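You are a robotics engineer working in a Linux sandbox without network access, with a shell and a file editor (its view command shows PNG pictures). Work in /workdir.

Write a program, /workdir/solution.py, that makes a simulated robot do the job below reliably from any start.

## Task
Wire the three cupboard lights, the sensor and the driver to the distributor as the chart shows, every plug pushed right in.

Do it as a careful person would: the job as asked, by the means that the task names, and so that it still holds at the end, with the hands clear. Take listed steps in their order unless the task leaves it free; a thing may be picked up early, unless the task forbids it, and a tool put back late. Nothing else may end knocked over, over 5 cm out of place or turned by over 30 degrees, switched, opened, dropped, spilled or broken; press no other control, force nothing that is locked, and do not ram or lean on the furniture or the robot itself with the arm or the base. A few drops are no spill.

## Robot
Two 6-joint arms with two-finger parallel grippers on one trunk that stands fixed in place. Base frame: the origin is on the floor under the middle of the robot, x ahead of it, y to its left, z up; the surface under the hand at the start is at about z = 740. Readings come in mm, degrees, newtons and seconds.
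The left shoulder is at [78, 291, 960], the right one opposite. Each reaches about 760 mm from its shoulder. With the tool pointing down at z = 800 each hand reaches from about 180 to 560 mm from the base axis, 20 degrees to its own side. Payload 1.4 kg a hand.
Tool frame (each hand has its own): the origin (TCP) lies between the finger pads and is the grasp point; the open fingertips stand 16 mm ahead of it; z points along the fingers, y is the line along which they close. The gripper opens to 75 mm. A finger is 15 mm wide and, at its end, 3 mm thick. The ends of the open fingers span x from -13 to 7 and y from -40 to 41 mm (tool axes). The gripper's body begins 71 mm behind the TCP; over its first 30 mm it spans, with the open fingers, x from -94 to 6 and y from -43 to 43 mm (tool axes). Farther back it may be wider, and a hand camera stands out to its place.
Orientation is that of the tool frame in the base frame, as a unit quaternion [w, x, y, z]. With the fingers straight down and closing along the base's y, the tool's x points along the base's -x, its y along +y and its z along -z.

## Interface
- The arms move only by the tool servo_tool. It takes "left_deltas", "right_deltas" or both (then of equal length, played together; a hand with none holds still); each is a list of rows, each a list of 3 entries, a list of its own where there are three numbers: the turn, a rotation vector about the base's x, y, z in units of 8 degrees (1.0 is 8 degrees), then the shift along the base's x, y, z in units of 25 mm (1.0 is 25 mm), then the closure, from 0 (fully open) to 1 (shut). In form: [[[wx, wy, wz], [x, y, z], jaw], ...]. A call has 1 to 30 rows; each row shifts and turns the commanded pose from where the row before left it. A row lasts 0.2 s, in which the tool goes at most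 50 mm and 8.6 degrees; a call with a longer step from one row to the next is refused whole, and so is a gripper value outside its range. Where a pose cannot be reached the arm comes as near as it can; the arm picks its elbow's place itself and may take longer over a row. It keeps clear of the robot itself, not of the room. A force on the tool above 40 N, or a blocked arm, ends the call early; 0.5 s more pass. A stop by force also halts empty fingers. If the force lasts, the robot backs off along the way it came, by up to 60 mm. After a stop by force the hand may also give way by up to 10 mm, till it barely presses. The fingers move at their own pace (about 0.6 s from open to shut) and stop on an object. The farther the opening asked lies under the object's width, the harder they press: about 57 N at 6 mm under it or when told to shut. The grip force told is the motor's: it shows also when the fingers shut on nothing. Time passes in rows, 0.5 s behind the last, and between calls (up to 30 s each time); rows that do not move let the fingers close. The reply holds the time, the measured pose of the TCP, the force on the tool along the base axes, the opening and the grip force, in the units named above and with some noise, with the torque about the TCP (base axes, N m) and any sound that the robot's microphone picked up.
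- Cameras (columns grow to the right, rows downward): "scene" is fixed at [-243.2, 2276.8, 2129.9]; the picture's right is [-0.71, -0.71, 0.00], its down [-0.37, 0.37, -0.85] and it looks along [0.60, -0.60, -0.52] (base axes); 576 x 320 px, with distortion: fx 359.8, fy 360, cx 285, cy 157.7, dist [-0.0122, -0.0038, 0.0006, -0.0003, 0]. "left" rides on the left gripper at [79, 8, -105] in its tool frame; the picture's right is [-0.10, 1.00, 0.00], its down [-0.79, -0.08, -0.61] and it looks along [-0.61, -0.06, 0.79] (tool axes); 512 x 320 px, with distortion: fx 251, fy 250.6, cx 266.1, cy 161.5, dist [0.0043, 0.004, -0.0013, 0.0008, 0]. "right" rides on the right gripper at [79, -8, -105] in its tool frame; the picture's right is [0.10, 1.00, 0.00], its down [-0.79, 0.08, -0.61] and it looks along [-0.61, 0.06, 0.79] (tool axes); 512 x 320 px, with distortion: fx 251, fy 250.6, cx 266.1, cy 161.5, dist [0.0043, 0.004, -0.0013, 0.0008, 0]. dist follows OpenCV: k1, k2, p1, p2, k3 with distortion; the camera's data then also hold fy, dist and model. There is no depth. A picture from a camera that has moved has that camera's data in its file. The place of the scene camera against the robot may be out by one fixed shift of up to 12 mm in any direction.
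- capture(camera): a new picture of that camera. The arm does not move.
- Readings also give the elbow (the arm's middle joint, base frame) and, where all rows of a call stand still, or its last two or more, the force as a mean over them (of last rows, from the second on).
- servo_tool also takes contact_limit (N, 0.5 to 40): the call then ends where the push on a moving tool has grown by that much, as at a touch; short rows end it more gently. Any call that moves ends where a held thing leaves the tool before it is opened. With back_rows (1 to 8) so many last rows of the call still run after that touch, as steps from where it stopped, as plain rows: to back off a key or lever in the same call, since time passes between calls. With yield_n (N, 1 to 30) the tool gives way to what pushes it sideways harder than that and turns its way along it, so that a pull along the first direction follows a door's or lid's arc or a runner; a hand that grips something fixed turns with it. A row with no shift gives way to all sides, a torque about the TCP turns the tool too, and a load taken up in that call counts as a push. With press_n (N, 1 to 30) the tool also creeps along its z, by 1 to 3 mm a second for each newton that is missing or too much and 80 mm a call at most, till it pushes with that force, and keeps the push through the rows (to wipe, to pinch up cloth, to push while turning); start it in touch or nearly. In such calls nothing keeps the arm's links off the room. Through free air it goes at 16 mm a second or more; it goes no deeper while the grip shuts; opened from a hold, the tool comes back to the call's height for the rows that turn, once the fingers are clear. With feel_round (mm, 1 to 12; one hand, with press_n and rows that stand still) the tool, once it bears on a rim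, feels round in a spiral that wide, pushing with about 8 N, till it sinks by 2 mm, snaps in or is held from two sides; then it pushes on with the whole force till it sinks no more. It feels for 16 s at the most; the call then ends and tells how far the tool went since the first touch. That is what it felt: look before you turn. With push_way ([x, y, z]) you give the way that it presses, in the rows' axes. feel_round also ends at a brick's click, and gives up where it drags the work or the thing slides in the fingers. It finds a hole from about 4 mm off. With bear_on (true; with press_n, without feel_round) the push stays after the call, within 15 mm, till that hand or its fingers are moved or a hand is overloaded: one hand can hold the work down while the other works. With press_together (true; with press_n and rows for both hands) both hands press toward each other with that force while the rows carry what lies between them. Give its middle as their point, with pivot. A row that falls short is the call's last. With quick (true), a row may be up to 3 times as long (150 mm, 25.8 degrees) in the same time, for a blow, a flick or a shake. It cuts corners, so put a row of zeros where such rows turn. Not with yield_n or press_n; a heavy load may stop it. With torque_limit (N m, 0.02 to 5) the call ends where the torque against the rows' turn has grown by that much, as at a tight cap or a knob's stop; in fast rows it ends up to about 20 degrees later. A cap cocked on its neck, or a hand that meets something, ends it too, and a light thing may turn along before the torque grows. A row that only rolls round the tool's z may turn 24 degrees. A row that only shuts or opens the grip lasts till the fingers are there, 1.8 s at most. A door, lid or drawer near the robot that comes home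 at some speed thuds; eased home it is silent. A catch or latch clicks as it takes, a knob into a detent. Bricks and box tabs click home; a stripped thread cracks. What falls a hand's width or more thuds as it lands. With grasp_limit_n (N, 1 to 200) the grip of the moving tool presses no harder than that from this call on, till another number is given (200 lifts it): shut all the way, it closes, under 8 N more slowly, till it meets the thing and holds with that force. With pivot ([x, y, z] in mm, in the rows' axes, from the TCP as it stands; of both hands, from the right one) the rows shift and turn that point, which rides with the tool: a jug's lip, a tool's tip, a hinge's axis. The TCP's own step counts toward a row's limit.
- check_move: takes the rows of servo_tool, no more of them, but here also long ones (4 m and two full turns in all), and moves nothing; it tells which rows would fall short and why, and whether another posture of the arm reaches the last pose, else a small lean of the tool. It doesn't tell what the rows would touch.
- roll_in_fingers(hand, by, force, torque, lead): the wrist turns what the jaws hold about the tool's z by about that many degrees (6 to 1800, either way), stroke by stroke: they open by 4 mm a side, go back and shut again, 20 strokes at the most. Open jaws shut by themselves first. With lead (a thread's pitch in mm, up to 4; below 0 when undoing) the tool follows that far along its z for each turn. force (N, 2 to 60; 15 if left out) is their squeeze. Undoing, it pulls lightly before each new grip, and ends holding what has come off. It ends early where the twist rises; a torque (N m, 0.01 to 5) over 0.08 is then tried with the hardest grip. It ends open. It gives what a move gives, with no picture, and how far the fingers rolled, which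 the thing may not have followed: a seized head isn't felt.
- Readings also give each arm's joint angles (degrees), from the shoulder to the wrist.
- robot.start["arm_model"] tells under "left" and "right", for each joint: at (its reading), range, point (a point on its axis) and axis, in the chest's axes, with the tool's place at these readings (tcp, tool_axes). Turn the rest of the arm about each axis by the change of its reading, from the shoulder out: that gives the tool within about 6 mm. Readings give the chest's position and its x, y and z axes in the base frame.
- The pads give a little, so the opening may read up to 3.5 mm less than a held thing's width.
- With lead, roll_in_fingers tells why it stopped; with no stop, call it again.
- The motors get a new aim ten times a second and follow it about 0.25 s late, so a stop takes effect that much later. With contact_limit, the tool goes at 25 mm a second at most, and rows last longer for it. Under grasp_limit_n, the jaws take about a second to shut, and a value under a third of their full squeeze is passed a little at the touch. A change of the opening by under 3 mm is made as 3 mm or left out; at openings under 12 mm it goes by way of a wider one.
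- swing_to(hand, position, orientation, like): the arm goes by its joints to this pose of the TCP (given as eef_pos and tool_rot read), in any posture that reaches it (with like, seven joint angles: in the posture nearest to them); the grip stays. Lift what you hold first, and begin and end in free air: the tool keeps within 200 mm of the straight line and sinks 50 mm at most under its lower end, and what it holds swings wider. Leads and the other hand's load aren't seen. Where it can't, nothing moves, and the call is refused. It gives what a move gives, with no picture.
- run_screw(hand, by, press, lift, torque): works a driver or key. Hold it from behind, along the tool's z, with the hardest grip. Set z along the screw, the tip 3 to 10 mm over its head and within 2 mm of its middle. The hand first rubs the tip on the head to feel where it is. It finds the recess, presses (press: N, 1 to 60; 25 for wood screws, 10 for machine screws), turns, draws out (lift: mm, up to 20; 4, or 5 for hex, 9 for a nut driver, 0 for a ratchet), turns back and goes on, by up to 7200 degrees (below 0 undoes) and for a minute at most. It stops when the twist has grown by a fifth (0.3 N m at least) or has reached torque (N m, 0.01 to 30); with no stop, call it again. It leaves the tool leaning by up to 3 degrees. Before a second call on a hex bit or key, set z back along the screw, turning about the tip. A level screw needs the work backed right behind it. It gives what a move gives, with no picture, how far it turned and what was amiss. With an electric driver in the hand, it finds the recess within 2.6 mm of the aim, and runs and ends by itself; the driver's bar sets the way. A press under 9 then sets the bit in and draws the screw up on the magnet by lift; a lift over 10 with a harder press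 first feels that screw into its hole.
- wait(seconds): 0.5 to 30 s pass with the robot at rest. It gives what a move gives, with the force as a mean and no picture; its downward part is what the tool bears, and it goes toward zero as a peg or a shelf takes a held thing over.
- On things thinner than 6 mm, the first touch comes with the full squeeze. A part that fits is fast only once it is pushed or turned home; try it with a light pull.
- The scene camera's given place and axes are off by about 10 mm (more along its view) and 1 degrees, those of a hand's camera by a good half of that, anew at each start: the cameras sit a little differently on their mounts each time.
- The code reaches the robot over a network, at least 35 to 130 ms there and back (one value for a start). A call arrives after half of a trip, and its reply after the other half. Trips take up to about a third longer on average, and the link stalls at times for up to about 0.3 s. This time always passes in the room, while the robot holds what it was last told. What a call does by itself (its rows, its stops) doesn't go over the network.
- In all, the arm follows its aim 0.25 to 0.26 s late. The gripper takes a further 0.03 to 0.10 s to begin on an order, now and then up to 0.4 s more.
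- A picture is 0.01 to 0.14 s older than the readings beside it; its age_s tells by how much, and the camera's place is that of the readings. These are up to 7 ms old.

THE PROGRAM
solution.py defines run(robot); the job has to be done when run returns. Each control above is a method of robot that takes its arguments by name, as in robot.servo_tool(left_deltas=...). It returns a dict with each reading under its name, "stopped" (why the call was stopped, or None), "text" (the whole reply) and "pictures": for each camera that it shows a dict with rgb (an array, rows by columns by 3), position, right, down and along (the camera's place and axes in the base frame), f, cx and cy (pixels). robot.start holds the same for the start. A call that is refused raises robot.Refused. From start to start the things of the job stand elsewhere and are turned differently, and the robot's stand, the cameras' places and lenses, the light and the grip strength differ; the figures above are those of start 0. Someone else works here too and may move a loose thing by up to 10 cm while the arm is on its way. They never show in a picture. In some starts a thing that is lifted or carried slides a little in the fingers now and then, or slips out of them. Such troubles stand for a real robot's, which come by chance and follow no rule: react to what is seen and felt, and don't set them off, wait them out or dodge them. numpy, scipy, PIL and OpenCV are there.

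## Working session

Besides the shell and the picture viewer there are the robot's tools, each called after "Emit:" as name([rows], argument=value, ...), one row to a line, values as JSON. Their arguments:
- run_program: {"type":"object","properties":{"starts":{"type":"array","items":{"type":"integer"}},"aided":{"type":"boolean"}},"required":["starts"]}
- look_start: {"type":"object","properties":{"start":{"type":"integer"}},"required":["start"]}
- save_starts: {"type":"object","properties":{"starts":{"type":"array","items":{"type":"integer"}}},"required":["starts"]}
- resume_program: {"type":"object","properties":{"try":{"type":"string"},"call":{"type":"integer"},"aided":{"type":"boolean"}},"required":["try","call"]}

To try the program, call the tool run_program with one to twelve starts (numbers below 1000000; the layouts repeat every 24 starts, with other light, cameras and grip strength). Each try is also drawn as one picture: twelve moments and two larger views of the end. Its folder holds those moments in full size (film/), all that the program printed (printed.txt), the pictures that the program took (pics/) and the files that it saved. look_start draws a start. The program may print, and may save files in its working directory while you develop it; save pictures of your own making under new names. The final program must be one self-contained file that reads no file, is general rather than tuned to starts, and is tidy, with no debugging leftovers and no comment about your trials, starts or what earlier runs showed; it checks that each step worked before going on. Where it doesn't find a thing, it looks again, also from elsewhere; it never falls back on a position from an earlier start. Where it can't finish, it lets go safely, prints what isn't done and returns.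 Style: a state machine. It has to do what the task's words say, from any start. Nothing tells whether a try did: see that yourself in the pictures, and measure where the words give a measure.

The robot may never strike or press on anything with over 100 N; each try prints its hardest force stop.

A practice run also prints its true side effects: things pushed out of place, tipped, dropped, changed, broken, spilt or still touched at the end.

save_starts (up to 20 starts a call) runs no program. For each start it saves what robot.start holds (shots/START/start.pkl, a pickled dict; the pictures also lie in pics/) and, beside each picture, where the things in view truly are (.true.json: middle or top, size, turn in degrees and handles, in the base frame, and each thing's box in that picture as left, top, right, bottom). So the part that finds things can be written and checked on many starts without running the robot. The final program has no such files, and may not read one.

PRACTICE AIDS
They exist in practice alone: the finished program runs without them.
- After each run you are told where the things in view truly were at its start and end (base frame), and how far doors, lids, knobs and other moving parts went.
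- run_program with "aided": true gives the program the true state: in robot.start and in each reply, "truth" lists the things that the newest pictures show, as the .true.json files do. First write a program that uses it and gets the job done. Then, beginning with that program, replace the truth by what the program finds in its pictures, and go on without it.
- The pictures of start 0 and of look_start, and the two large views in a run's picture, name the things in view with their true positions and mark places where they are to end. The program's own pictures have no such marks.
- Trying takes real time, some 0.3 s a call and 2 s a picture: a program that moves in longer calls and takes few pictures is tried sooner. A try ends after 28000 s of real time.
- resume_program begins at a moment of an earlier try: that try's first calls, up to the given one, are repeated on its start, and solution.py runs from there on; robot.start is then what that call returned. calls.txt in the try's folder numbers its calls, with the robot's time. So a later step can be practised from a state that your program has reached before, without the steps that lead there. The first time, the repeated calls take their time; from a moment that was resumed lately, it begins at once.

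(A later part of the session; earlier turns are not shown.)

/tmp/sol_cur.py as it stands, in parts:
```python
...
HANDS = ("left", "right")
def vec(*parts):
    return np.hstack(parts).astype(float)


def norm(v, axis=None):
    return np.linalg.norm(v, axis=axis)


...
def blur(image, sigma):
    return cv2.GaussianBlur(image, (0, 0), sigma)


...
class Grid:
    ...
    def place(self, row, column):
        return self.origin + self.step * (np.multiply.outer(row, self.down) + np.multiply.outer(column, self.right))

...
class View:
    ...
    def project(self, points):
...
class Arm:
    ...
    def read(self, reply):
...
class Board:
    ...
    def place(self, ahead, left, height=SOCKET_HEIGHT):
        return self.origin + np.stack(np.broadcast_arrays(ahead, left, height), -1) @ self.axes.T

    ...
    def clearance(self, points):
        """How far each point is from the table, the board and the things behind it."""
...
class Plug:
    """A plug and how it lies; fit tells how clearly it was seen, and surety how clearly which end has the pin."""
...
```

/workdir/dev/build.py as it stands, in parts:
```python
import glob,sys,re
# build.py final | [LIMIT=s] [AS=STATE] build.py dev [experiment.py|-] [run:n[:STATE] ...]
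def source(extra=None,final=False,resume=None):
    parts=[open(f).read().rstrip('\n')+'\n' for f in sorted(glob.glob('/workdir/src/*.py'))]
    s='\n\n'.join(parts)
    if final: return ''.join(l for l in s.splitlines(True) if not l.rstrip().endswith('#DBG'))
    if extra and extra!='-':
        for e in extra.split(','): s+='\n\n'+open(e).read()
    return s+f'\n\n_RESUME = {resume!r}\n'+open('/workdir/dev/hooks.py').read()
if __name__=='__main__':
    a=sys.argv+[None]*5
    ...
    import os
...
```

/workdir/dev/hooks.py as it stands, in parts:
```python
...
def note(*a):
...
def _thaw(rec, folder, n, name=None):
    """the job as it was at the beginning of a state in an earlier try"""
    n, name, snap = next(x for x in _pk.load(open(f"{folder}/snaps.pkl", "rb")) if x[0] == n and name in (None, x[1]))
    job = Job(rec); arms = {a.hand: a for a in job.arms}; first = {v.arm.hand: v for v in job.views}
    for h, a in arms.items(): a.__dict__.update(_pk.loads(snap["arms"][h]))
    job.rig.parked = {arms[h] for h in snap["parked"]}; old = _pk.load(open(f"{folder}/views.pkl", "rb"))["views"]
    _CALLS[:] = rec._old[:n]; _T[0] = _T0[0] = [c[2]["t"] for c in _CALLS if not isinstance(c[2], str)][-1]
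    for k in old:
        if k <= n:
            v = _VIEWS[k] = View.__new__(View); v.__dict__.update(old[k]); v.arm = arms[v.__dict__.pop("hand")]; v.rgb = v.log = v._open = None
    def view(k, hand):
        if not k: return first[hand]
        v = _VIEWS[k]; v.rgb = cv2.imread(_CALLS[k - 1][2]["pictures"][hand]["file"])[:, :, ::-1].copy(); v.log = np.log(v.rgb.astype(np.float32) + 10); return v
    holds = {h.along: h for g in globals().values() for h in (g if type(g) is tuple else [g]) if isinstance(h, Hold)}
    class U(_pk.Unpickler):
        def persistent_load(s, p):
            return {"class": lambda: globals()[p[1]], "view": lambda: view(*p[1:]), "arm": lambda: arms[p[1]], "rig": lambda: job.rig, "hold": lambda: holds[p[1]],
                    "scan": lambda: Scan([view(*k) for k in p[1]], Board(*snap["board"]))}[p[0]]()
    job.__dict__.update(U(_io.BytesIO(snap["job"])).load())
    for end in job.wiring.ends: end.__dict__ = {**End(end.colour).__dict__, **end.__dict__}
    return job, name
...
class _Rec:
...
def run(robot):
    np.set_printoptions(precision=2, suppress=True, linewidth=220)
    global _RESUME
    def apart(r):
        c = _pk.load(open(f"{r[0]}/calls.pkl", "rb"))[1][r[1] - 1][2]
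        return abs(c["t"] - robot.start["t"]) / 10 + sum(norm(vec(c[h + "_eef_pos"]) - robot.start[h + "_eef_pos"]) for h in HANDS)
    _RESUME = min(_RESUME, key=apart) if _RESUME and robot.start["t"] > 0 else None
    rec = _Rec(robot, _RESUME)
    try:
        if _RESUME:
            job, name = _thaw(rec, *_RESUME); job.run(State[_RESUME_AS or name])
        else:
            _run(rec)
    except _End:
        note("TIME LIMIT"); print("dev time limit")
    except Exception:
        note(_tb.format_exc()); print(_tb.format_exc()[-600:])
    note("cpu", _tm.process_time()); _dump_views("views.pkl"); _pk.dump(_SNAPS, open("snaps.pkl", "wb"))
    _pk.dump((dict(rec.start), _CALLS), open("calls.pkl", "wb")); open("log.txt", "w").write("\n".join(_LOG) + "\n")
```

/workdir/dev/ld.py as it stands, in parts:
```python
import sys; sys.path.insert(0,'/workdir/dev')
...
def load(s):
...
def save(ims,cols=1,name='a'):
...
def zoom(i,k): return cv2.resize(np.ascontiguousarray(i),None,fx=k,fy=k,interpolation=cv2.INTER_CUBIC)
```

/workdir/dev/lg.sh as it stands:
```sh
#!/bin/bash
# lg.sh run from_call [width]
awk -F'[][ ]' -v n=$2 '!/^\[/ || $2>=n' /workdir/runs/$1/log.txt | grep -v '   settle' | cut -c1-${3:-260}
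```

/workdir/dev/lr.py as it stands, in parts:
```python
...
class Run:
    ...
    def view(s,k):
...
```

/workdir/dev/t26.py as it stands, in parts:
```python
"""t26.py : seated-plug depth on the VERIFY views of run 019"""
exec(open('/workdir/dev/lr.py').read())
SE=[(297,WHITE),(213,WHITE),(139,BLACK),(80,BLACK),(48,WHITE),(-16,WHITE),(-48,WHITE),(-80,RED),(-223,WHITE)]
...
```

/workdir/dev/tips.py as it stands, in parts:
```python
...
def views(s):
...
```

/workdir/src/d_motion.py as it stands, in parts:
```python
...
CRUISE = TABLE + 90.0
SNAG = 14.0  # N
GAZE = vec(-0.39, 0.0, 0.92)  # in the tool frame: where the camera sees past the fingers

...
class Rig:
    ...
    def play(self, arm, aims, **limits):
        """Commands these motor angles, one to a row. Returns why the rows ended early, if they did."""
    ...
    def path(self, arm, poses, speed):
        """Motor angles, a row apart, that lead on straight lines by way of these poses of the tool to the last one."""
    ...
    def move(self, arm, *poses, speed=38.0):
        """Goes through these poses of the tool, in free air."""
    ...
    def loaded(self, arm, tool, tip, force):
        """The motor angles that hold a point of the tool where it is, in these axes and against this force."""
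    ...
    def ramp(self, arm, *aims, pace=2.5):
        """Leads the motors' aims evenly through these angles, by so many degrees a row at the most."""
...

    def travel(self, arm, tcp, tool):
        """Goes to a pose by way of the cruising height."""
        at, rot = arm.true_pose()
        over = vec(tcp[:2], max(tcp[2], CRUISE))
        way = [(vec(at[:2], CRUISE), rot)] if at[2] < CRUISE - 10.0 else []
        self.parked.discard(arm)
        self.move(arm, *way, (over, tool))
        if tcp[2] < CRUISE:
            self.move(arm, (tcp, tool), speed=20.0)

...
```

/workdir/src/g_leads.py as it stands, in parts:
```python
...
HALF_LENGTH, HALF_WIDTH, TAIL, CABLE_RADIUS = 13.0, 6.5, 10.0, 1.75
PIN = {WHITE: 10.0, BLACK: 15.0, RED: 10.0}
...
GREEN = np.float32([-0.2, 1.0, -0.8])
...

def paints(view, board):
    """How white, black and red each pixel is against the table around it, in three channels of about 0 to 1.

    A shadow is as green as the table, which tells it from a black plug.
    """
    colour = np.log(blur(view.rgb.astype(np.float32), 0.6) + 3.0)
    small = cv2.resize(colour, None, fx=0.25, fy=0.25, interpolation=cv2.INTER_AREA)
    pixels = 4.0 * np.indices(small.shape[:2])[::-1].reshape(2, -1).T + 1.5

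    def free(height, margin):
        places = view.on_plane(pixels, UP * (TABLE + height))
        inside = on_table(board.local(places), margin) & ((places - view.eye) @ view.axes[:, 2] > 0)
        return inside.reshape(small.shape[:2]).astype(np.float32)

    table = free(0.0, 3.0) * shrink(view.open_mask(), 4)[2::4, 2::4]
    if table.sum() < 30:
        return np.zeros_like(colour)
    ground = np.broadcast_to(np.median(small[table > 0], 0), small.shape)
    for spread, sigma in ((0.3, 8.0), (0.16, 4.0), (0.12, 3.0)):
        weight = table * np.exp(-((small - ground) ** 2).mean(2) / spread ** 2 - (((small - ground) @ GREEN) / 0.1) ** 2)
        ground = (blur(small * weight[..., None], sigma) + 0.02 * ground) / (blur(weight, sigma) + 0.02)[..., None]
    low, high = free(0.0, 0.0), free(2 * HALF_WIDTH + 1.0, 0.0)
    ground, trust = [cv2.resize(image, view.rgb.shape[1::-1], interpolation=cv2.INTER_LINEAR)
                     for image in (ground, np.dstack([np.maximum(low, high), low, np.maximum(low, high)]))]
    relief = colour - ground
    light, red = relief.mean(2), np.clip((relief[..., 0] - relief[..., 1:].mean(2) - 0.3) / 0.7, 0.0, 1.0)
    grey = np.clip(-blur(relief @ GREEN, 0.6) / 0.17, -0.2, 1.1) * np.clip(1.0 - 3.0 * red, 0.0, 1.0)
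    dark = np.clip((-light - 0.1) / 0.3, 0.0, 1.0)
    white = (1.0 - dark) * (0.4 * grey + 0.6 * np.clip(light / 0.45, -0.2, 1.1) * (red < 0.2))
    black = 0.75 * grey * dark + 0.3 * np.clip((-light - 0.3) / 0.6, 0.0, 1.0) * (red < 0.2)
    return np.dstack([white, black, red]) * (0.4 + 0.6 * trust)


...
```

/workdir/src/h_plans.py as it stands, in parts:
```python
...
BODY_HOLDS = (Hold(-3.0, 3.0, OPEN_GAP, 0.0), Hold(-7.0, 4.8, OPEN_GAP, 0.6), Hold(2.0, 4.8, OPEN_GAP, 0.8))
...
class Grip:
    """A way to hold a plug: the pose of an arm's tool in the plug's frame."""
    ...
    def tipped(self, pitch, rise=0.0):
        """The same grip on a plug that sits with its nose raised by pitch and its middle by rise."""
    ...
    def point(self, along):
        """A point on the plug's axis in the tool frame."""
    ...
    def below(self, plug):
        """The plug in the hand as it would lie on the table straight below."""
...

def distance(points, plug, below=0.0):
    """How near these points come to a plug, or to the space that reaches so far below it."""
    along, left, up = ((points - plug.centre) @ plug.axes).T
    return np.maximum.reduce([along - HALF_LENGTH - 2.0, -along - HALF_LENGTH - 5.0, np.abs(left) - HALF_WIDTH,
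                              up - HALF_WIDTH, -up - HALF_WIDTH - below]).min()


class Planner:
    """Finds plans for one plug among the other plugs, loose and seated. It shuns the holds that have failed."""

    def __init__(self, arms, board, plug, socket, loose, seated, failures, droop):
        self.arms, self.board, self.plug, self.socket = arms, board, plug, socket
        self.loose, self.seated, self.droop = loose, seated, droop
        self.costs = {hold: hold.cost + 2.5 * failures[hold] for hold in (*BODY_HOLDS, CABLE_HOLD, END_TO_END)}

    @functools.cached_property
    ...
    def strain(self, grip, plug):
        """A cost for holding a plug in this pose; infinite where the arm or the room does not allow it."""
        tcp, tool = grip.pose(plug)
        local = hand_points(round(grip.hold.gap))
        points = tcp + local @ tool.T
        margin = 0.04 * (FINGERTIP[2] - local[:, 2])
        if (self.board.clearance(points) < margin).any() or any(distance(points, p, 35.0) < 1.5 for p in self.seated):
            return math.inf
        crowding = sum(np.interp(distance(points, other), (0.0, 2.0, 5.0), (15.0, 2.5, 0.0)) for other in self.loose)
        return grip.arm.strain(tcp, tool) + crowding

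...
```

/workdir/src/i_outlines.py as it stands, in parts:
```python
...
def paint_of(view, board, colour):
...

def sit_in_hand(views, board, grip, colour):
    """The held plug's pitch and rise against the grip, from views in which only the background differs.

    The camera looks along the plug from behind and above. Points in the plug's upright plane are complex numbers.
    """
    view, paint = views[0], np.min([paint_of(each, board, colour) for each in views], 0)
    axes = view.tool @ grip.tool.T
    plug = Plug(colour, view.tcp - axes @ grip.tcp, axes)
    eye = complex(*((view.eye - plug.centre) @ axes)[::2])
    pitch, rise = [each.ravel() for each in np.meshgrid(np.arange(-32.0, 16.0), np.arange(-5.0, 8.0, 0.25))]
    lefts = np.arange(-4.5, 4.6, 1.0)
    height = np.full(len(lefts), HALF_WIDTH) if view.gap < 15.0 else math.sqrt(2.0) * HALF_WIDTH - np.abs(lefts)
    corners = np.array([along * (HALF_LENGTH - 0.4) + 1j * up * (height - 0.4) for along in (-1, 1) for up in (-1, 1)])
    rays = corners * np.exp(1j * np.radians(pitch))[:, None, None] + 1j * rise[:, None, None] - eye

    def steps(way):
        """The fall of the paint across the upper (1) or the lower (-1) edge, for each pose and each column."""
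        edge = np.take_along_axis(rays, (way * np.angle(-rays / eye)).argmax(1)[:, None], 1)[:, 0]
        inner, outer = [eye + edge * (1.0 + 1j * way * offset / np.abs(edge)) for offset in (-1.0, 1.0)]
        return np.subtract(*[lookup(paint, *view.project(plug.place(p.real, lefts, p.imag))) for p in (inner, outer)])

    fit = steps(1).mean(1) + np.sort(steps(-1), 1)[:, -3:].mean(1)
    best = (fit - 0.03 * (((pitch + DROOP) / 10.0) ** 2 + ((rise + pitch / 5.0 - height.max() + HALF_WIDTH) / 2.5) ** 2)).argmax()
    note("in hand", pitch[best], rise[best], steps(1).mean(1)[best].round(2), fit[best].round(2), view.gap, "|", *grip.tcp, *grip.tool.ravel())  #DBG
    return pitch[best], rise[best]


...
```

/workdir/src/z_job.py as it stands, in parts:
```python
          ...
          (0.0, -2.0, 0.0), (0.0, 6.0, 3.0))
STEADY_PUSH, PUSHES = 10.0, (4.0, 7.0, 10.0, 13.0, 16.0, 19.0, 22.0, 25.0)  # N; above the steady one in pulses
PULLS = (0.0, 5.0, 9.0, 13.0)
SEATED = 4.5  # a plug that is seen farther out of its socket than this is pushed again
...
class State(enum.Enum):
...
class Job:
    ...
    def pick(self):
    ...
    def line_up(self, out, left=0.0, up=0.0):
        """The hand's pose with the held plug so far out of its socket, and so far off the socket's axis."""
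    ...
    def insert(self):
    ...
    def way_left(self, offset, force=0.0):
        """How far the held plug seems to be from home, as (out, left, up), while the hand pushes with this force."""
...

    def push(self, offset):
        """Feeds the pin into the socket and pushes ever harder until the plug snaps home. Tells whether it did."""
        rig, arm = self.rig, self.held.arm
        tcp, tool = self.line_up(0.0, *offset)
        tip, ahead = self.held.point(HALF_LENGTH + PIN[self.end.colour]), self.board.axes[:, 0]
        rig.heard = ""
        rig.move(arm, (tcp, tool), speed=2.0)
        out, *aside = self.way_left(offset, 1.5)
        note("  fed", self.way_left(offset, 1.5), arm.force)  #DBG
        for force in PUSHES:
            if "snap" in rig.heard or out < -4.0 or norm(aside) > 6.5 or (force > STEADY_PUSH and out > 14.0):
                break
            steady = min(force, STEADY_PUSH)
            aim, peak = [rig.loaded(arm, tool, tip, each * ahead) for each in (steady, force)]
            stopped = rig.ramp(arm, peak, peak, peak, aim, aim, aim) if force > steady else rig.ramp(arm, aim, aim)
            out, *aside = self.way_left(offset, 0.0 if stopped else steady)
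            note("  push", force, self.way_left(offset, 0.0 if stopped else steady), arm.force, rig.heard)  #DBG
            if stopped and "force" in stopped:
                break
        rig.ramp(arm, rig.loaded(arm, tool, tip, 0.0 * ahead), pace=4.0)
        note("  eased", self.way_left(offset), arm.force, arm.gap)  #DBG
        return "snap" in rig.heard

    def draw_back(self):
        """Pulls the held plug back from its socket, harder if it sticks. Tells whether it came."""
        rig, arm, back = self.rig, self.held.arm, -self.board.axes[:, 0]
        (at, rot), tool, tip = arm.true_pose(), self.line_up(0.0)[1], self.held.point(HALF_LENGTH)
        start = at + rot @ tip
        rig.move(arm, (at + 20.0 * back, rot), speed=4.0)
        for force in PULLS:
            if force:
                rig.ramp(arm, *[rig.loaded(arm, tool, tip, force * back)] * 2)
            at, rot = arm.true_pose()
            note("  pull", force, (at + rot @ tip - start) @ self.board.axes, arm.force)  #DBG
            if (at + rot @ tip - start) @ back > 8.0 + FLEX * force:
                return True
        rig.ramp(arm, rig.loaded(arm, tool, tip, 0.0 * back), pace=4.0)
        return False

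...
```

```bash
cd /workdir && python3 - <<'EOF'
s=open('dev/hooks.py').read()
a=s.index('        return abs(c["t"]'); b=s.index('    rec = _Rec(robot, _RESUME)')
s=s[:a]+'''        d = robot.start
        if "t" in c: return sum(norm(vec(c[h + "_eef_pos"]) - d[h + "_eef_pos"]) for h in HANDS) if "t" in d else 1e9
        return min([norm(vec(p["position"]) - d["pictures"][h]["position"]) for h, p in c["pictures"].items() if h in d.get("pictures", {})] + [1e9])
    _RESUME = min(_RESUME, key=apart) if _RESUME and robot.start.get("t", 1) > 0 else None
'''+s[b:]
s=s.replace('''[c[2]["t"] for c in _CALLS if not isinstance(c[2], str)][-1]''','''[c[2]["t"] for c in _CALLS if not isinstance(c[2], str) and "t" in c[2]][-1]''')
open('dev/hooks.py','w').write(s)
EOF
LIMIT=170 python3 dev/build.py dev - 019_start79:88 019_start85:378 019_start81:763
cat > dev/dry.py <<'EOF'
"""dry.py run n : thaws a snapshot with the current code and runs until the first call"""
import sys,types; sys.path.insert(0,'/workdir/dev'); import build
m=types.ModuleType('sol'); exec(compile(build.source(),'cur','exec'),m.__dict__)
d='/workdir/runs/'+sys.argv[1]; n=int(sys.argv[2]); rec=m._Rec(None,(d,n)); job,name=m._thaw(rec,d,n,(sys.argv+[None])[3])
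try: job.run(m.State[name])
except m._End: pass
print('\n'.join(m._LOG))
EOF
for a in "019_start79 88" "019_start85 378" "019_start81 763"; do python3 dev/dry.py $a 2>&1 | tail -8 | cut -c1-220; done
```

```text
2187 lines
[88 122s] == CHOOSE
[88 122s] margin 60.31936694216944 [52. 20. 52. 52. 52. 52. 52. 21. 52. 52. 52. 52. 52. 24. 52.]
[88 122s] plan black [-14. -78.] -84 to 80.0 right cost 4.6 z [ 3.93593894e-17  6.42787610e-01 -7.66044443e-01]  DRAWING along 0 roll 0.0 goal ([-46.0, -81.0], -84)
[88 122s] == INSPECT
[378 592s] == CHOOSE
[378 592s] margin 71.88065872527397 [11. 68. 66. 61. 68. 68. 66. 61. 68. 20. 61. 66. 61. 66. 35.]
[378 592s] plan white [-16. 220.] 92 to 213.0 left cost 4.6 z [ 3.93593894e-17 -6.42787610e-01 -7.66044443e-01]  DRAWING along 0 roll 0.0 goal ([-48.0, 219.0], 92)
[378 592s] == INSPECT
[763 1235s] == CHOOSE
[763 1235s] margin inf [61. 68. 68. 66.  9. 61. 27. 61. 61. 66. 19. 68. 66. 68. 66.]
[763 1235s] plan black [-90. 117.] 11 to 80.0 left cost 0.2 z [ 0.43837115  0.         -0.89879405]   along -3 roll 0 goal None
[763 1235s] == INSPECT
```

Emit:
resume_program(try="019_start79", call=88)

```text
start 79: the program ran to its end; ended at 292 s after 95 calls; force stops 0; side effects: light white b is still touched; picture: runs/021_start79/film.png
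truly, at the start (base frame, mm): white lead middle [261.0, 41.0, 742.0]; white plug middle [261.0, 277.0, 746.0], turned -84.0 degrees; white plug middle [263.0, -196.0, 746.0], turned 80.0 degrees; white lead middle [302.0, 104.0, 742.0]; white plug middle [323.0, 340.0, 746.0], turned -104.0 degrees; white plug middle [283.0, -131.0, 746.0], turned 66.0 degrees; white lead middle [431.0, 89.0, 742.0]; white plug middle [468.0, 322.0, 746.0], turned -138.0 degrees; white plug middle [393.0, -144.0, 746.0], turned 53.0 degrees; black lead middle [470.0, 94.0, 743.0]; black plug middle [469.0, 247.0, 746.0], turned -179.0 degrees; black plug middle [473.0, -60.0, 746.0], turned 159.0 degrees; red lead middle [420.0, -190.0, 747.0]; red plug middle [330.0, -206.0, 746.0], turned 47.0 degrees; blue rag middle [38.0, -629.0, 843.0], its own corners [[142.0, -509.0, 843.0], [-75.0, -523.0, 844.0], [-63.0, -742.0, 843.0], [155.0, -729.0, 844.0]], 100% lying open
truly, at the end (base frame, mm): white lead middle [439.0, 142.0, 746.0]; white plug middle [454.0, 74.0, 771.0], turned 4.0 degrees; black lead middle [360.0, 193.0, 743.0]; black plug middle [388.0, 107.0, 746.0], turned 94.0 degrees; red lead middle [420.0, -190.0, 747.0]; red plug middle [330.0, -206.0, 746.0], turned 47.0 degrees; blue rag middle [38.0, -629.0, 843.0], its own corners [[142.0, -509.0, 843.0], [-75.0, -523.0, 844.0], [-63.0, -742.0, 843.0], [155.0, -729.0, 844.0]], 100% lying open; wiring chart middle [713.0, 292.0, 872.0], turned -88.0 degrees; manifold leaflet middle [709.0, -160.0, 873.0], turned 90.0 degrees
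dev time limit
```

```bash
cd /workdir && dev/lg.sh 021_start79 88 200
```

```text
[88 122s] == CHOOSE
[88 122s] margin 60.31936694216944 [52. 20. 52. 52. 52. 52. 52. 21. 52. 52. 52. 52. 52. 24. 52.]
[88 122s] plan black [-14. -78.] -84 to 80.0 right cost 4.6 z [ 0.    0.64 -0.77]  DRAWING along 0 roll 0.0 goal ([-46.0, -81.0], -84)
[88 122s] == INSPECT
[91 126s] inspect [(array([6.36, 3.41, 0.  ]), 5.0, 0.8, 0.74)]
[91 126s] plan black [-10. -84.] -80 to 80.0 right cost 4.6 z [ 0.    0.64 -0.77]  DRAWING along 0 roll 0.0 goal ([-42.0, -90.0], -80)
[91 126s] == DRAW
[96 135s] down [ 0.3  -1.34 -0.46] [-1.2 -1.3  1.2]
[97 136s] shut [ 0.1  -1.83 -0.62] [-0.24  0.09  0.15] 25.9 [-1.2 -1.4  1.8]
[98 139s] drawn 25.9 [ 2.4  1.4 -2. ]
[100 142s] == CHOOSE
[100 142s] margin 60.31936694216944 [52. 20. 52. 52. 52. 52. 52. 21. 52. 52. 52. 52. 52. 24. 52.]
[100 142s] plan black [-42. -90.] -80 to 80.0 left cost 2.5 z [ 0.17  0.   -0.98]   along -3 roll 0.0 goal ([-86.0, 110.0], 0)
[100 142s] == INSPECT
[103 150s] inspect [(array([-2.89,  1.04,  0.  ]), -8.0, 1.72, 1.08)]
[103 150s] plan black [-41. -87.] -88 to 80.0 left cost 2.6 z [ 0.17  0.   -0.98]   along -3 roll 0.0 goal ([-86.0, 110.0], 7)
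[103 150s] == PICK
[109 159s] down [-1.   -0.42  0.67] [-0.7  0.4  1.3]
[110 161s] shut [-1.56 -0.36  0.42] [0.07 0.1  0.18] 12.0 [-4.5  3.7  1.7]
[111 163s] == LAY
[115 179s] == SCAN
[132 200s] scan white 6 [([-218.0, -222.0], -86, 2.1, 1.3), ([-198.0, -158.0], -94, 1.9, 1.2), ([-221.0, 250.0], 92, 1.9, 1.4), ([-89.0, -171.0], -98, 1.8, 1.5), ([-159.0, 314.0], 86, 1.7, 1.3), ([-19
[132 200s] scan black 2 [([-97.0, 67.0], -16, 1.3, 1.3), ([-24.0, 254.0], 65, 1.0, 0.1)]
[132 200s] scan red 1 [([-151.0, -231.0], 140, 1.7, 1.6)]
[132 200s] == CHOOSE
[132 200s] margin 91.4373999254353 [61. 12. 61. 61. 61. 61. 61. 13. 61. 61. 61. 61. 61. 18. 61.]
[132 200s] plan black [-97.  67.] -16 to 80.0 left cost 1.9 z [ 0.17  0.   -0.98]   along -3 roll 0.0 goal ([-86.0, 110.0], 4)
[132 200s] == INSPECT
[135 208s] inspect [(array([ 0.04, -0.92,  0.  ]), -1.0, 1.89, 1.35)]
[135 208s] plan black [-98.  67.] -18 to 80.0 left cost 1.9 z [ 0.17  0.   -0.98]   along -3 roll 0.0 goal ([-86.0, 110.0], 2)
[135 208s] == PICK
[139 215s] down [ 0.03 -0.24  0.41] [1.1 0.2 1.2]
[140 216s] shut [0.2  0.19 0.16] [-0.06 -0.12 -0.06] 12.0 [ 1.8 -1.2  2.8]
[141 218s] == LAY
[145 227s] == SCAN
[162 247s] scan white 6 [([-219.0, -223.0], -89, 2.1, 1.4), ([-199.0, -158.0], -94, 1.9, 1.2), ([-220.0, 250.0], 92, 1.8, 1.4), ([-89.0, -171.0], -98, 1.8, 1.5), ([-159.0, 314.0], 84, 1.7, 1.2), ([-18
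[162 247s] scan black 2 [([-97.0, 87.0], -12, 1.3, 1.3), ([-21.0, 261.0], 74, 1.1, 1.0)]
[162 247s] scan red 1 [([-152.0, -231.0], 140, 1.8, 1.6)]
[162 247s] == CHOOSE
[162 247s] margin 105.79959865967906 [66.  8. 66. 66. 66. 66. 66.  9. 66. 66. 66. 66. 66. 16. 66.]
[162 247s] plan white [ -89. -171.] -98 to 48.0 left cost 0.3 z [ 0.44  0.   -0.9 ]   along -3 roll 0 goal None
[162 247s] == INSPECT
[165 257s] inspect [(array([-0.14,  0.49,  0.  ]), 0.5, 1.99, 1.36)]
[165 257s] plan white [ -88. -171.] -98 to 48.0 left cost 0.3 z [ 0.44  0.   -0.9 ]   along -3 roll 0 goal None
[165 257s] == PICK
[170 265s] down [0.24 0.41 1.13] [-2.4  2.2  1.3]
[174 269s] shut [2.19 1.59 0.85] [-0.85  0.17  0.33] 12.0 [-2.1  2.7 -0.6]
[175 271s] == GAUGE
[179 285s] in hand -1.0 0.25 0.15 0.74 12.0 | -7.366800714579926 0.0 14.584511878194519 -0.8920581241370982 -0.0 0.4519206823780049 0.0 1.0 0.0 -0.4519206823780049 0.0 -0.8920581241370982
[179 285s] == INSERT
[181 288s] offsets [(16.0, array([ 0.2, -1.6])), (-16.0, array([ 0.1, -1.5])), (-48.0, array([ 0.1, -1.5]))]
[183 292s] TIME LIMIT
[183 292s] cpu 9.925664528
```

Emit:
resume_program(try="019_start81", call=763)

```text
start 81: the program ran to its end; ended at 1408 s after 111 calls; force stops 0; side effects: none; picture: runs/022_start81/film.png
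truly, at the start (base frame, mm): white lead middle [303.0, 129.0, 743.0]; white plug middle [294.0, 365.0, 746.0], turned -39.0 degrees; white plug middle [335.0, -104.0, 747.0], turned 103.0 degrees; white lead middle [413.0, 152.0, 742.0]; white plug middle [470.0, 381.0, 746.0], turned -117.0 degrees; white plug middle [358.0, -77.0, 746.0], turned 53.0 degrees; white lead middle [322.0, -29.0, 742.0]; white plug middle [372.0, 202.0, 746.0], turned 166.0 degrees; white plug middle [272.0, -260.0, 746.0], turned -126.0 degrees; black lead middle [451.0, 92.0, 743.0]; black plug middle [448.0, 246.0, 746.0], turned -126.0 degrees; black plug middle [454.0, -62.0, 746.0], turned 104.0 degrees; red lead middle [421.0, -237.0, 747.0]; red plug middle [333.0, -242.0, 746.0], turned 52.0 degrees; wiring chart middle [711.0, 233.0, 872.0], turned -89.0 degrees; manifold leaflet middle [709.0, -210.0, 873.0], turned 90.0 degrees
truly, at the end (base frame, mm): white lead middle [375.0, 106.0, 755.0]; white plug middle [468.0, 274.0, 771.0], turned -67.0 degrees; white plug middle [468.0, -38.0, 771.0], turned -29.0 degrees; white lead middle [369.0, 145.0, 750.0]; white plug middle [467.0, 191.0, 770.0], turned 39.0 degrees; white plug middle [468.0, 26.0, 771.0], turned -82.0 degrees; white lead middle [365.0, -121.0, 752.0]; white plug middle [468.0, -70.0, 771.0], turned -54.0 degrees; white plug middle [468.0, -245.0, 771.0], turned 42.0 degrees; black lead middle [390.0, 91.0, 750.0]; black plug middle [453.0, 180.0, 746.0], turned 168.0 degrees; black plug middle [470.0, 58.0, 771.0], turned -49.0 degrees; red lead middle [424.0, -219.0, 747.0]; red plug middle [427.0, -174.0, 746.0], turned -58.0 degrees; blue rag middle [38.0, -679.0, 843.0], its own corners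 [[142.0, -559.0, 843.0], [-75.0, -573.0, 844.0], [-63.0, -792.0, 843.0], [155.0, -779.0, 844.0]], 100% lying open
Could not pick up the plug: something lies under the fingers.
dev time limit
```

```bash
cd /workdir && dev/lg.sh 022_start81 763 130; cat > dev/ih5.py <<'EOF'
"""ih5.py RUN.. : in-hand pairs with the fitted outline; samples() for tuning"""
exec(open('/workdir/dev/lr.py').read())
def samples(names):
    for n in names:
        R=Run(n)
        for i,l in enumerate(R.log):
            if '] plan ' in l: colour=l.split('] plan ')[1].split()[0]
            if '] in hand' in l:
                k=int(l[1:].split()[0]); x=np.array(list(map(float,l.split('|')[1].split())))
                ks=sorted(j for j in R.D['views'] if j<=k)[-2:]; V=[R.view(j) for j in ks]
                after=[]
                for t in R.log[i+1:]:
                    if '== ' in t and 'INSERT' not in t: break
                    after.append(t)
                yield R,k,colour,V,Grip(V[0].arm,x[:3],x[3:].reshape(3,3),BODY_HOLDS[0]),after
def held(v,g,colour):
    axes=v.tool@g.tool.T; return Plug(colour,v.tcp-axes@g.tcp,axes)
def crop(v,p0,img,k,draw=()):
    u,w=map(int,v.project(p0.place(-3.0))); off=(u-20,w-30)
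    im=np.ascontiguousarray(zoom(img[w-30:w+32,u-20:u+20].astype('f4'),k).clip(0,255).astype('u1'))
    for q,col in draw:
        for x,z in ((13,6.5),(-13,6.5),(-13,-6.5)):
            for ys in ((-10,-7),(7,10)):
                a=(np.column_stack(v.project(q.place(np.array([x,x]),np.array(ys),z)))-off+.5)*k-.5; cv2.line(im,np.int32(a[0]*8),np.int32(a[1]*8),col,1,cv2.LINE_AA,3)
    return np.ascontiguousarray(im[::-1,::-1])
if __name__=='__main__':
    out=[]; K=float(os.environ.get('K',4)); pick=os.environ.get('C')
    for R,k,colour,V,g,after in samples(sys.argv[1:]):
        if pick and colour not in pick and str(k) not in pick.split(','): continue
        pitch,rise=sit_in_hand(V,R.board,g,colour); p0=held(V[0],g,colour); p1=held(V[0],g.tipped(pitch,rise),colour)
        paint=np.min([paint_of(v,R.board,colour) for v in V],0)
        ims=[crop(V[0],p0,255*(v.rgb/255)**.6,K,[(p1,(255,255,0))]) for v in V]+[crop(V[0],p0,np.dstack([paint*200+30]*3),K,[(p1,(255,255,0))])]
        cv2.putText(ims[0],f"{R.name[-3:]} {k}",(2,12),0,.4,(255,255,0)); cv2.putText(ims[2],f"{pitch:.0f} {rise:.1f} {'ok' if any('snap' in t for t in after) else 'X'}",(2,12),0,.4,(0,255,255))
        out.append(np.hstack(ims))
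    a=int(os.environ.get('A',0)); save(out[a:a+int(os.environ.get('M',20))],int(1500//out[0].shape[1]),'b')
EOF
python3 dev/ih5.py 021_start79 022_start81
```

```text
[763 1235s] == CHOOSE
[763 1235s] margin inf [61. 68. 68. 66.  9. 61. 27. 61. 61. 66. 19. 68. 66. 68. 66.]
[763 1235s] plan black [-90. 117.] 11 to 80.0 left cost 0.2 z [ 0.44  0.   -0.9 ]   along -3 roll 0 goal None
[763 1235s] == INSPECT
[766 1241s] inspect [(array([ 0.21, -1.5 ,  0.  ]), -3.0, 1.63, 0.79)]
[766 1241s] plan black [-90. 116.] 8 to 80.0 left cost 0.2 z [ 0.44  0.   -0.9 ]   along -3 roll 0 goal None
[766 1241s] == PICK
[770 1248s] down [-2.    2.91 -1.61] [-1.7  1.4  0.9]
[772 1251s] shut [ 1.31 -1.17 -0.04] [ 0.44 -1.12 -0.21] 12.2 [-0.3  0.4  1.3]
[773 1253s] == GAUGE
[777 1258s] in hand -24.0 5.0 0.66 1.33 12.0 | -8.254782601097045 0.0 13.699191349653898 -0.8896484186879869 0.0 0.456646133374590
[777 1258s] == INSERT
[779 1262s] offsets [(16.0, array([ 0.9, -1.1]))]
[786 1270s] probe [0.0, 0.8] (0.0, 0)
[787 1273s]   fed [10.19 -0.18 -2.76] [-7.1  2.   2.9]
[788 1274s]   push 4.0 [ 9.11  0.45 -2.79] [-5.1  0.   0.1] 
[789 1275s]   push 7.0 [ 8.02  0.9  -2.38] [-11.2   2.1   1.8] 
[790 1276s]   push 10.0 [ 7.78  1.87 -1.86] [-14.    2.4   0.9] 
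[791 1278s]   push 13.0 [ 7.31  1.87 -1.97] [-14.8   2.2   4.5] 
[792 1280s]   push 16.0 [ 6.73  1.98 -2.18] [-18.3   3.7   5.4] 
[793 1283s]   push 19.0 [ 5.81  1.75 -2.01] [-16.2   3.3   6. ] 
[794 1286s]   push 22.0 [ 4.19  1.89 -2.06] [-16.1   1.2   7.2] 
[795 1289s]   push 25.0 [ 3.87  1.91 -2.  ] [-18.8   2.6   5.7] 
[796 1290s]   eased [ 2.3   0.09 -2.87] [-4.2  0.   3.2] 12.0
[797 1292s]   pull 0.0 [-1.68 -1.56  0.74] [12.8 -3.6 -8. ]
[798 1294s]   pull 5.0 [-2.5  -2.57  0.45] [ 9.9 -0.2 -4.9]
[799 1295s]   pull 9.0 [-5.71 -3.97 -1.01] [12.4 -1.4 -4.9]
[800 1297s]   pull 13.0 [-45.42  -6.88 -18.79] [ 2.5 -1.4  2.8]
[800 1297s] == GAUGE
[804 1305s] in hand -24.0 5.0 0.62 1.21 12.0 | -8.254782601097045 0.0 13.699191349653898 -0.8896484186879869 0.0 0.456646133374590
[804 1305s] == INSERT
[806 1309s] offsets [(16.0, array([ 1.1, -1. ]))]
[810 1314s] probe [0.0, 3.8] (0.0, 0)
[811 1318s]   fed [10.79 -0.55 -4.96] [-6.8  1.8  3.1]
[812 1319s]   push 4.0 [11.38  0.09 -4.52] [-0.4 -1.4 -2.1] 
[813 1320s]   push 7.0 [11.45  0.71 -4.54] [-6.3  0.1  0.3] 
[814 1321s]   push 10.0 [ 9.41  1.2  -3.89] [-4.3 -1.8 -4.8] 
[815 1323s]   push 13.0 [ 8.85  1.56 -4.22] [-6.5 -1.2 -2.9] 
[816 1325s]   push 16.0 [ 7.28  1.52 -4.23] [-10.1   1.4   0. ] 
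[817 1328s]   push 19.0 [ 2.43  1.33 -4.11] [-6.5 -1.2 -2.8] snap
[818 1329s]   eased [ 0.62  0.28 -5.8 ] [-2.7  1.9  1.1] 12.0
[820 1332s] == SCAN
[837 1353s] scan white 0 [([-15.0, -220.0], -6, 1.0, 0.4)]
[837 1353s] scan black 1 [([-35.0, 202.0], 26, 0.9, 0.6)]
[837 1353s] scan red 1 [([-56.0, -152.0], 58, 1.5, 1.5)]
[837 1353s] == CHOOSE
[837 1353s] margin inf [61. 68. 68. 66.  9. 61. 27. 61. 61. 66. 19. 68. 66. 68. 66.]
[837 1353s] plan black [-35. 202.] 26 to 139.0 left cost 0.5 z [ 0.56  0.   -0.83]   along -3 roll 0 goal None
[837 1353s] == INSPECT
[840 1361s] inspect [(array([ 0.34, -1.28,  0.  ]), 0.0, 1.55, 1.19)]
[840 1361s] plan black [-34. 201.] 26 to 139.0 left cost 0.5 z [ 0.56  0.   -0.83]   along -3 roll 0 goal None
[840 1361s] == PICK
[854 1380s] down [ 0.45 -1.19 17.24] [-8.1 -0.5 15.9]
[854 1380s] TROUBLE PICK something lies under the fingers
[854 1380s] == RECOVER
[856 1383s] == SCAN
[873 1403s] scan white 0 [([-16.0, -29.0], -150, 0.9, 0.2)]
[873 1403s] scan black 1 [([-34.0, 202.0], 26, 1.0, 0.5)]
[873 1403s] scan red 1 [([-58.0, -155.0], 57, 1.6, 1.3)]
[873 1403s] == CHOOSE
[873 1403s] margin inf [61. 68. 68. 66.  9. 61. 27. 61. 61. 66. 19. 68. 66. 68. 66.]
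[873 1403s] plan black [-34. 202.] 26 to 139.0 left cost 0.8 z [ 0.44  0.   -0.9 ]   along -7 roll 0 goal None
[873 1403s] == INSPECT
[874 1408s] TIME LIMIT
[874 1408s] cpu 7.243286201
```

View /workdir/view/b.png

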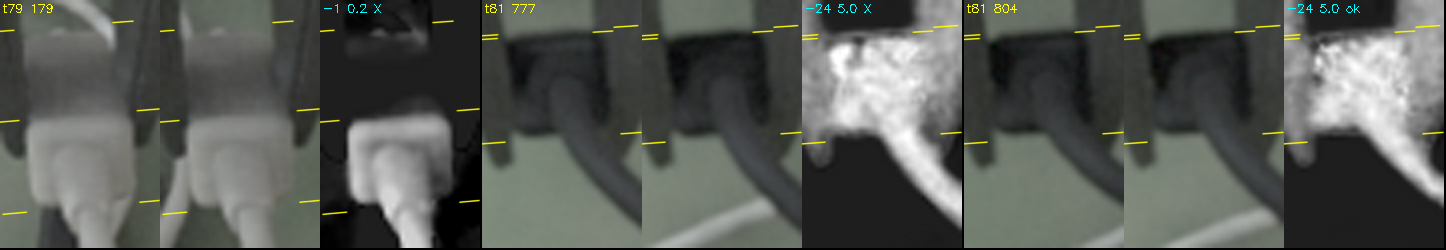

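```bash
cd /workdir && grep -n "plan black" runs/019_start81/log.txt | cut -c1-140 | head -12; awk -F'[][ ]' '$2>=840 && $2<=854' runs/022_start81/log.txt | cut -c1-150; G=0.7 python3 dev/pic.py 022_start81 2.5 1 840@130,60,390,260
```

```text
30:[84 118s] plan black [-31. -37.] -80 to 80.0 left cost 2.2 z [ 0.5   0.   -0.87]   along -3 roll 0.0 goal ([-56.0, 110.0], 0)
33:[87 128s] plan black [-28. -32.] -89 to 80.0 left cost 2.4 z [ 0.5   0.   -0.87]   along -3 roll 0.0 goal ([-46.0, 110.0], 6)
194:[330 536s] plan black [-28. 330.] -144 to 139.0 left cost 4.8 z [-0.5   0.   -0.87] rev  along -3 roll 0.0 goal ([-46.0, 139.0], -110)
197:[332 540s] plan black [-28. 330.] 49 to 139.0 left cost 1.2 z [ 0.5   0.   -0.87]   along -3 roll 0.0 goal ([-46.0, 139.0], -1)
275:[450 732s] plan black [-35.  84.] 32 to 80.0 left cost 0.2 z [ 0.5   0.   -0.87]   along -3 roll 0 goal None
278:[453 739s] plan black [-34.  82.] 18 to 80.0 left cost 0.2 z [ 0.5   0.   -0.87]   along -3 roll 0 goal None
368:[558 911s] plan black [-97. 125.] 19 to 80.0 left cost 0.2 z [ 0.5   0.   -0.87]   along -3 roll 0 goal None
371:[561 919s] plan black [-97. 123.] 15 to 80.0 left cost 0.2 z [ 0.5   0.   -0.87]   along -3 roll 0 goal None
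466:[671 1095s] plan black [-71. 106.] 8 to 80.0 left cost 0.2 z [ 0.5   0.   -0.87]   along -3 roll 0 goal None
469:[674 1102s] plan black [-72. 105.] 8 to 80.0 left cost 0.2 z [ 0.5   0.   -0.87]   along -3 roll 0 goal None
541:[763 1235s] plan black [-90. 117.] 11 to 80.0 left cost 0.2 z [ 0.5   0.   -0.87]   along -3 roll 0 goal None
544:[766 1242s] plan black [-90. 116.] 8 to 80.0 left cost 0.2 z [ 0.5   0.   -0.87]   along -3 roll 0 goal None
[840 1361s] inspect [(array([ 0.34, -1.28,  0.  ]), 0.0, 1.55, 1.19)]
[840 1361s] plan black [-34. 201.] 26 to 139.0 left cost 0.5 z [ 0.56  0.   -0.83]   along -3 roll 0 goal None
[840 1361s] == PICK
[843 1366s]    settle 0 [-0.9 -0.1 -3.   0.   0.1 -0.1]
[844 1368s]    settle 1 [-0.6  0.5 -2.7 -0.2  0.1  0.1]
[845 1369s]    settle 2 [-0.7  0.5 -2.6 -0.3  0.2  0. ]
[846 1370s]    settle 3 [-0.6  1.  -2.5 -0.4  0.3  0. ]
[847 1371s]    settle 4 [-0.7  1.3 -2.4 -0.6  0.5 -0.2]
[848 1372s]    settle 5 [-0.4  1.4 -2.2 -0.4  0.3 -0.1]
[849 1374s]    settle 6 [-0.3  1.5 -2.3 -0.1  0.1 -0. ]
[850 1375s]    settle 7 [-0.5  0.9 -2.3 -0.3  0.1 -0.1]
[851 1376s]    settle 8 [-0.6  1.  -2.4 -0.4  0.1 -0.1]
[852 1377s]    settle 9 [-0.5  1.3 -2.3 -0.7  0.2 -0.1]
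[853 1378s]    settle 10 [-0.4  1.4 -2.3 -0.5  0.1 -0.2]
[854 1380s] down [ 0.45 -1.19 17.24] [-8.1 -0.5 15.9]
[854 1380s] TROUBLE PICK something lies under the fingers
[854 1380s] == RECOVER
```

View /workdir/view/a.png

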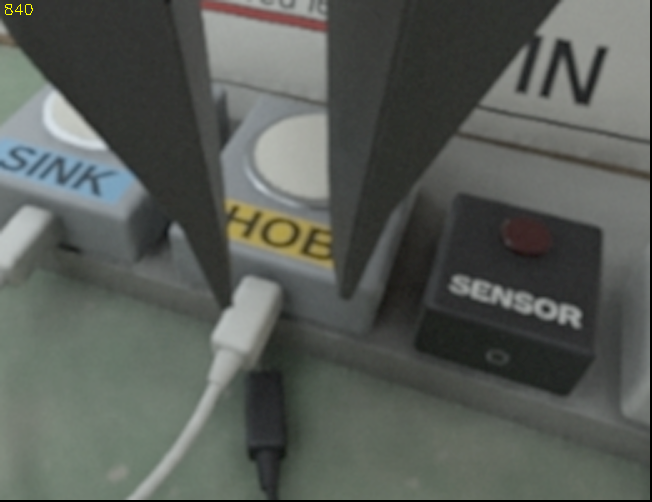

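```bash
cd /workdir && python3 - <<'EOF'
def edit(p):
    global s,path
    if path: open(path,'w').write(s)
    path=p
    if p: s=open(p).read()
path=None
def rep(a,b):
    global s
    assert s.count(a)==1,(s.count(a),a)
    s=s.replace(a,b)
def between(a,b,new):
    global s
    i=s.index(a); j=s.index(b,i); s=s[:i]+new+s[j:]
edit('src/h_plans.py')
between('def distance(','class Planner','''def distance(points, plug, below=0.0, cable=0.0):
    """How near these points come to a plug with so much of its cable, or to the space that reaches so far below."""
    along, left, up = ((points - plug.centre) @ plug.axes).T
    radius = np.interp(-along - HALF_LENGTH, (2.0, 3.0, TAIL), (HALF_WIDTH, 4.0, 3.0))
    return np.maximum.reduce([along - HALF_LENGTH - 2.0, -along - HALF_LENGTH - TAIL - cable, np.abs(left) - radius,
                              up - radius, -up - radius - below]).min()


''')
rep('''        if (self.board.clearance(points) < margin).any() or any(distance(points, p, 35.0) < 1.5 for p in self.seated):
            return math.inf
        crowding = sum(np.interp(distance(points, other), (0.0, 2.0, 5.0), (15.0, 2.5, 0.0)) for other in self.loose)
''','''        loose, seated = [[other for other in plugs if norm(other.centre - tcp) < 150.0] for plugs in (self.loose, self.seated)]
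        if (self.board.clearance(points) < margin).any() or any(distance(points, other, 35.0, 3.0) < 1.5 for other in seated):
            return math.inf
        crowding = sum(np.interp(distance(points, other), (0.0, 2.0, 5.0), (15.0, 2.5, 0.0)) for other in loose)
        crowding += sum(2.5 * (distance(points, other, 35.0, 20.0) < 1.0) for other in seated)
''')
edit('src/g_leads.py')
rep('''def paints(view, board):
    """How white, black and red each pixel is against the table around it, in three channels of about 0 to 1.

    A shadow is as green as the table, which tells it from a black plug.
    """
''','''def relief_of(view, board):
    """Each pixel's colour against that of the table around it, and for each paint how far the pixel is to be trusted."""
''')
rep('''        return np.zeros_like(colour)
''','''        return np.zeros_like(colour), 0.0
''')
rep('''    relief = colour - ground
    light, red = relief.mean(2), np.clip((relief[..., 0] - relief[..., 1:].mean(2) - 0.3) / 0.7, 0.0, 1.0)
    grey = np.clip(-blur(relief @ GREEN, 0.6) / 0.17, -0.2, 1.1) * np.clip(1.0 - 3.0 * red, 0.0, 1.0)
''','''    return colour - ground, trust


def greyness(relief):
    """1 for what lacks the table's green. A shadow is as green as the table, which tells it from a black plug."""
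    return np.clip(-blur(relief @ GREEN, 0.6) / 0.17, -0.2, 1.1)


def paints(view, board):
    """How white, black and red each pixel is against the table around it, in three channels of about 0 to 1."""
    relief, trust = relief_of(view, board)
    light, red = relief.mean(2), np.clip((relief[..., 0] - relief[..., 1:].mean(2) - 0.3) / 0.7, 0.0, 1.0)
    grey = greyness(relief) * np.clip(1.0 - 3.0 * red, 0.0, 1.0)
''')
edit('src/i_outlines.py')
rep('''    view, paint = views[0], np.min([paint_of(each, board, colour) for each in views], 0)
''','''    view, paint = views[0], np.min([shade_of(each, board, colour) for each in views], 0)
''')
rep('''def sit_in_hand(''','''def shade_of(view, board, colour):
    """Like the plug's paint, but a white plug also shows where the fingers' shadow falls on it."""
    paint = paint_of(view, board, colour)
    return np.maximum(paint, greyness(relief_of(view, board)[0])) if colour == WHITE else paint


def sit_in_hand(''')
edit('src/d_motion.py')
rep('''    def travel(self''','''    def loosen(self, arm):
        """Holds lightly for a moment, so that what is held can turn the way that it is urged."""
        for force in (LIGHT_GRIP, FULL_GRIP):
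            self.play(arm, [arm.aim] * 4, grasp_limit_n=force)

    def travel(self''')
rep('''SNAG = 14.0  # N
''','''SNAG, LIGHT_GRIP, FULL_GRIP = 14.0, 4.0, 200.0  # N
''')
edit('src/z_job.py')
rep('''STEADY_PUSH, PUSHES = 10.0, (4.0, 7.0, 10.0, 13.0, 16.0, 19.0, 22.0, 25.0)  # N; above the steady one in pulses
''','''# Pushes in N, in pulses above the steady one. Between the rounds the grip eases, which lets a canted plug straighten.
STEADY_PUSH, PUSHES = 10.0, ((4.0, 7.0, 10.0, 13.0, 16.0), (10.0, 16.0, 19.0, 22.0), (10.0, 19.0, 23.0, 27.0))
''')
between('    def push(self, offset):','    def draw_back(self):','''    def push(self, offset):
        """Feeds the pin into the socket and pushes ever harder until the plug snaps home. Tells whether it did."""
        rig, arm = self.rig, self.held.arm
        tcp, tool = self.line_up(0.0, *offset)
        tip, ahead = self.held.point(HALF_LENGTH + PIN[self.end.colour]), self.board.axes[:, 0]

        def goes_on(force):
            out, *aside = self.way_left(offset, force)
            note("  push", force, self.way_left(offset, force), arm.force, rig.heard)  #DBG
            return "snap" not in rig.heard and -4.0 < out < (14.0 if force >= STEADY_PUSH else math.inf) and norm(aside) < 6.5

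        def shove(force):
            steady = min(force, STEADY_PUSH)
            aim, peak = [rig.loaded(arm, tool, tip, each * ahead) for each in (steady, force)]
            stopped = rig.ramp(arm, peak, peak, peak, aim, aim, aim) if force > steady else rig.ramp(arm, aim, aim)
            note("  shove", force)  #DBG
            return goes_on(0.0 if stopped else steady) and "force" not in str(stopped)

        rig.heard = ""
        rig.move(arm, (tcp, tool), speed=2.0)
        for forces in PUSHES:
            is_pending = goes_on(1.5) and all(map(shove, forces))
            rig.ramp(arm, rig.loaded(arm, tool, tip, 0.0 * ahead), pace=4.0)
            note("  eased", self.way_left(offset), arm.force, arm.gap)  #DBG
            if not is_pending or forces is PUSHES[-1]:
                return "snap" in rig.heard
            rig.loosen(arm)

''')
edit(None)
EOF
sed -i 's/paint=np.min(\[paint_of/paint=np.min([shade_of/' dev/ih5.py; python3 dev/ih5.py 021_start79 022_start81; LIMIT=120 python3 dev/build.py dev - 022_start81:773
```

```text
2214 lines
```

Emit:
resume_program(try="022_start81", call=773)

```text
start 81: the program ran to its end; ended at 1376 s after 70 calls; force stops 0; side effects: light black b is still touched; picture: runs/023_start81/film.png
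truly, at the start (base frame, mm): white lead middle [303.0, 129.0, 743.0]; white plug middle [294.0, 365.0, 746.0], turned -39.0 degrees; white plug middle [335.0, -104.0, 747.0], turned 103.0 degrees; white lead middle [413.0, 152.0, 742.0]; white plug middle [470.0, 381.0, 746.0], turned -117.0 degrees; white plug middle [358.0, -77.0, 746.0], turned 53.0 degrees; white lead middle [322.0, -29.0, 742.0]; white plug middle [372.0, 202.0, 746.0], turned 166.0 degrees; white plug middle [272.0, -260.0, 746.0], turned -126.0 degrees; black lead middle [451.0, 92.0, 743.0]; black plug middle [448.0, 246.0, 746.0], turned -126.0 degrees; black plug middle [454.0, -62.0, 746.0], turned 104.0 degrees; red lead middle [421.0, -237.0, 747.0]; red plug middle [333.0, -242.0, 746.0], turned 52.0 degrees; wiring chart middle [711.0, 233.0, 872.0], turned -89.0 degrees; manifold leaflet middle [709.0, -210.0, 873.0], turned 90.0 degrees
truly, at the end (base frame, mm): white lead middle [375.0, 106.0, 755.0]; white plug middle [468.0, -38.0, 771.0], turned -29.0 degrees; white lead middle [369.0, 145.0, 750.0]; white plug middle [467.0, 191.0, 770.0], turned -8.0 degrees; white plug middle [468.0, 26.0, 771.0], turned -89.0 degrees; white lead middle [365.0, -121.0, 752.0]; white plug middle [468.0, -70.0, 771.0], turned -54.0 degrees; white plug middle [468.0, -245.0, 771.0], turned 42.0 degrees; black lead middle [389.0, 87.0, 752.0]; black plug middle [452.0, 178.0, 746.0], turned -156.0 degrees; black plug middle [464.0, 58.0, 773.0], turned -179.0 degrees; red lead middle [424.0, -219.0, 747.0]; red plug middle [427.0, -174.0, 746.0], turned -58.0 degrees; wiring chart middle [711.0, 233.0, 872.0], turned -89.0 degrees; blue rag middle [38.0, -679.0, 843.0], its own corners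 [[142.0, -559.0, 843.0], [-75.0, -573.0, 844.0], [-63.0, -792.0, 843.0], [155.0, -779.0, 844.0]], 100% lying open; manifold leaflet middle [709.0, -210.0, 873.0], turned 90.0 degrees
dev time limit
```

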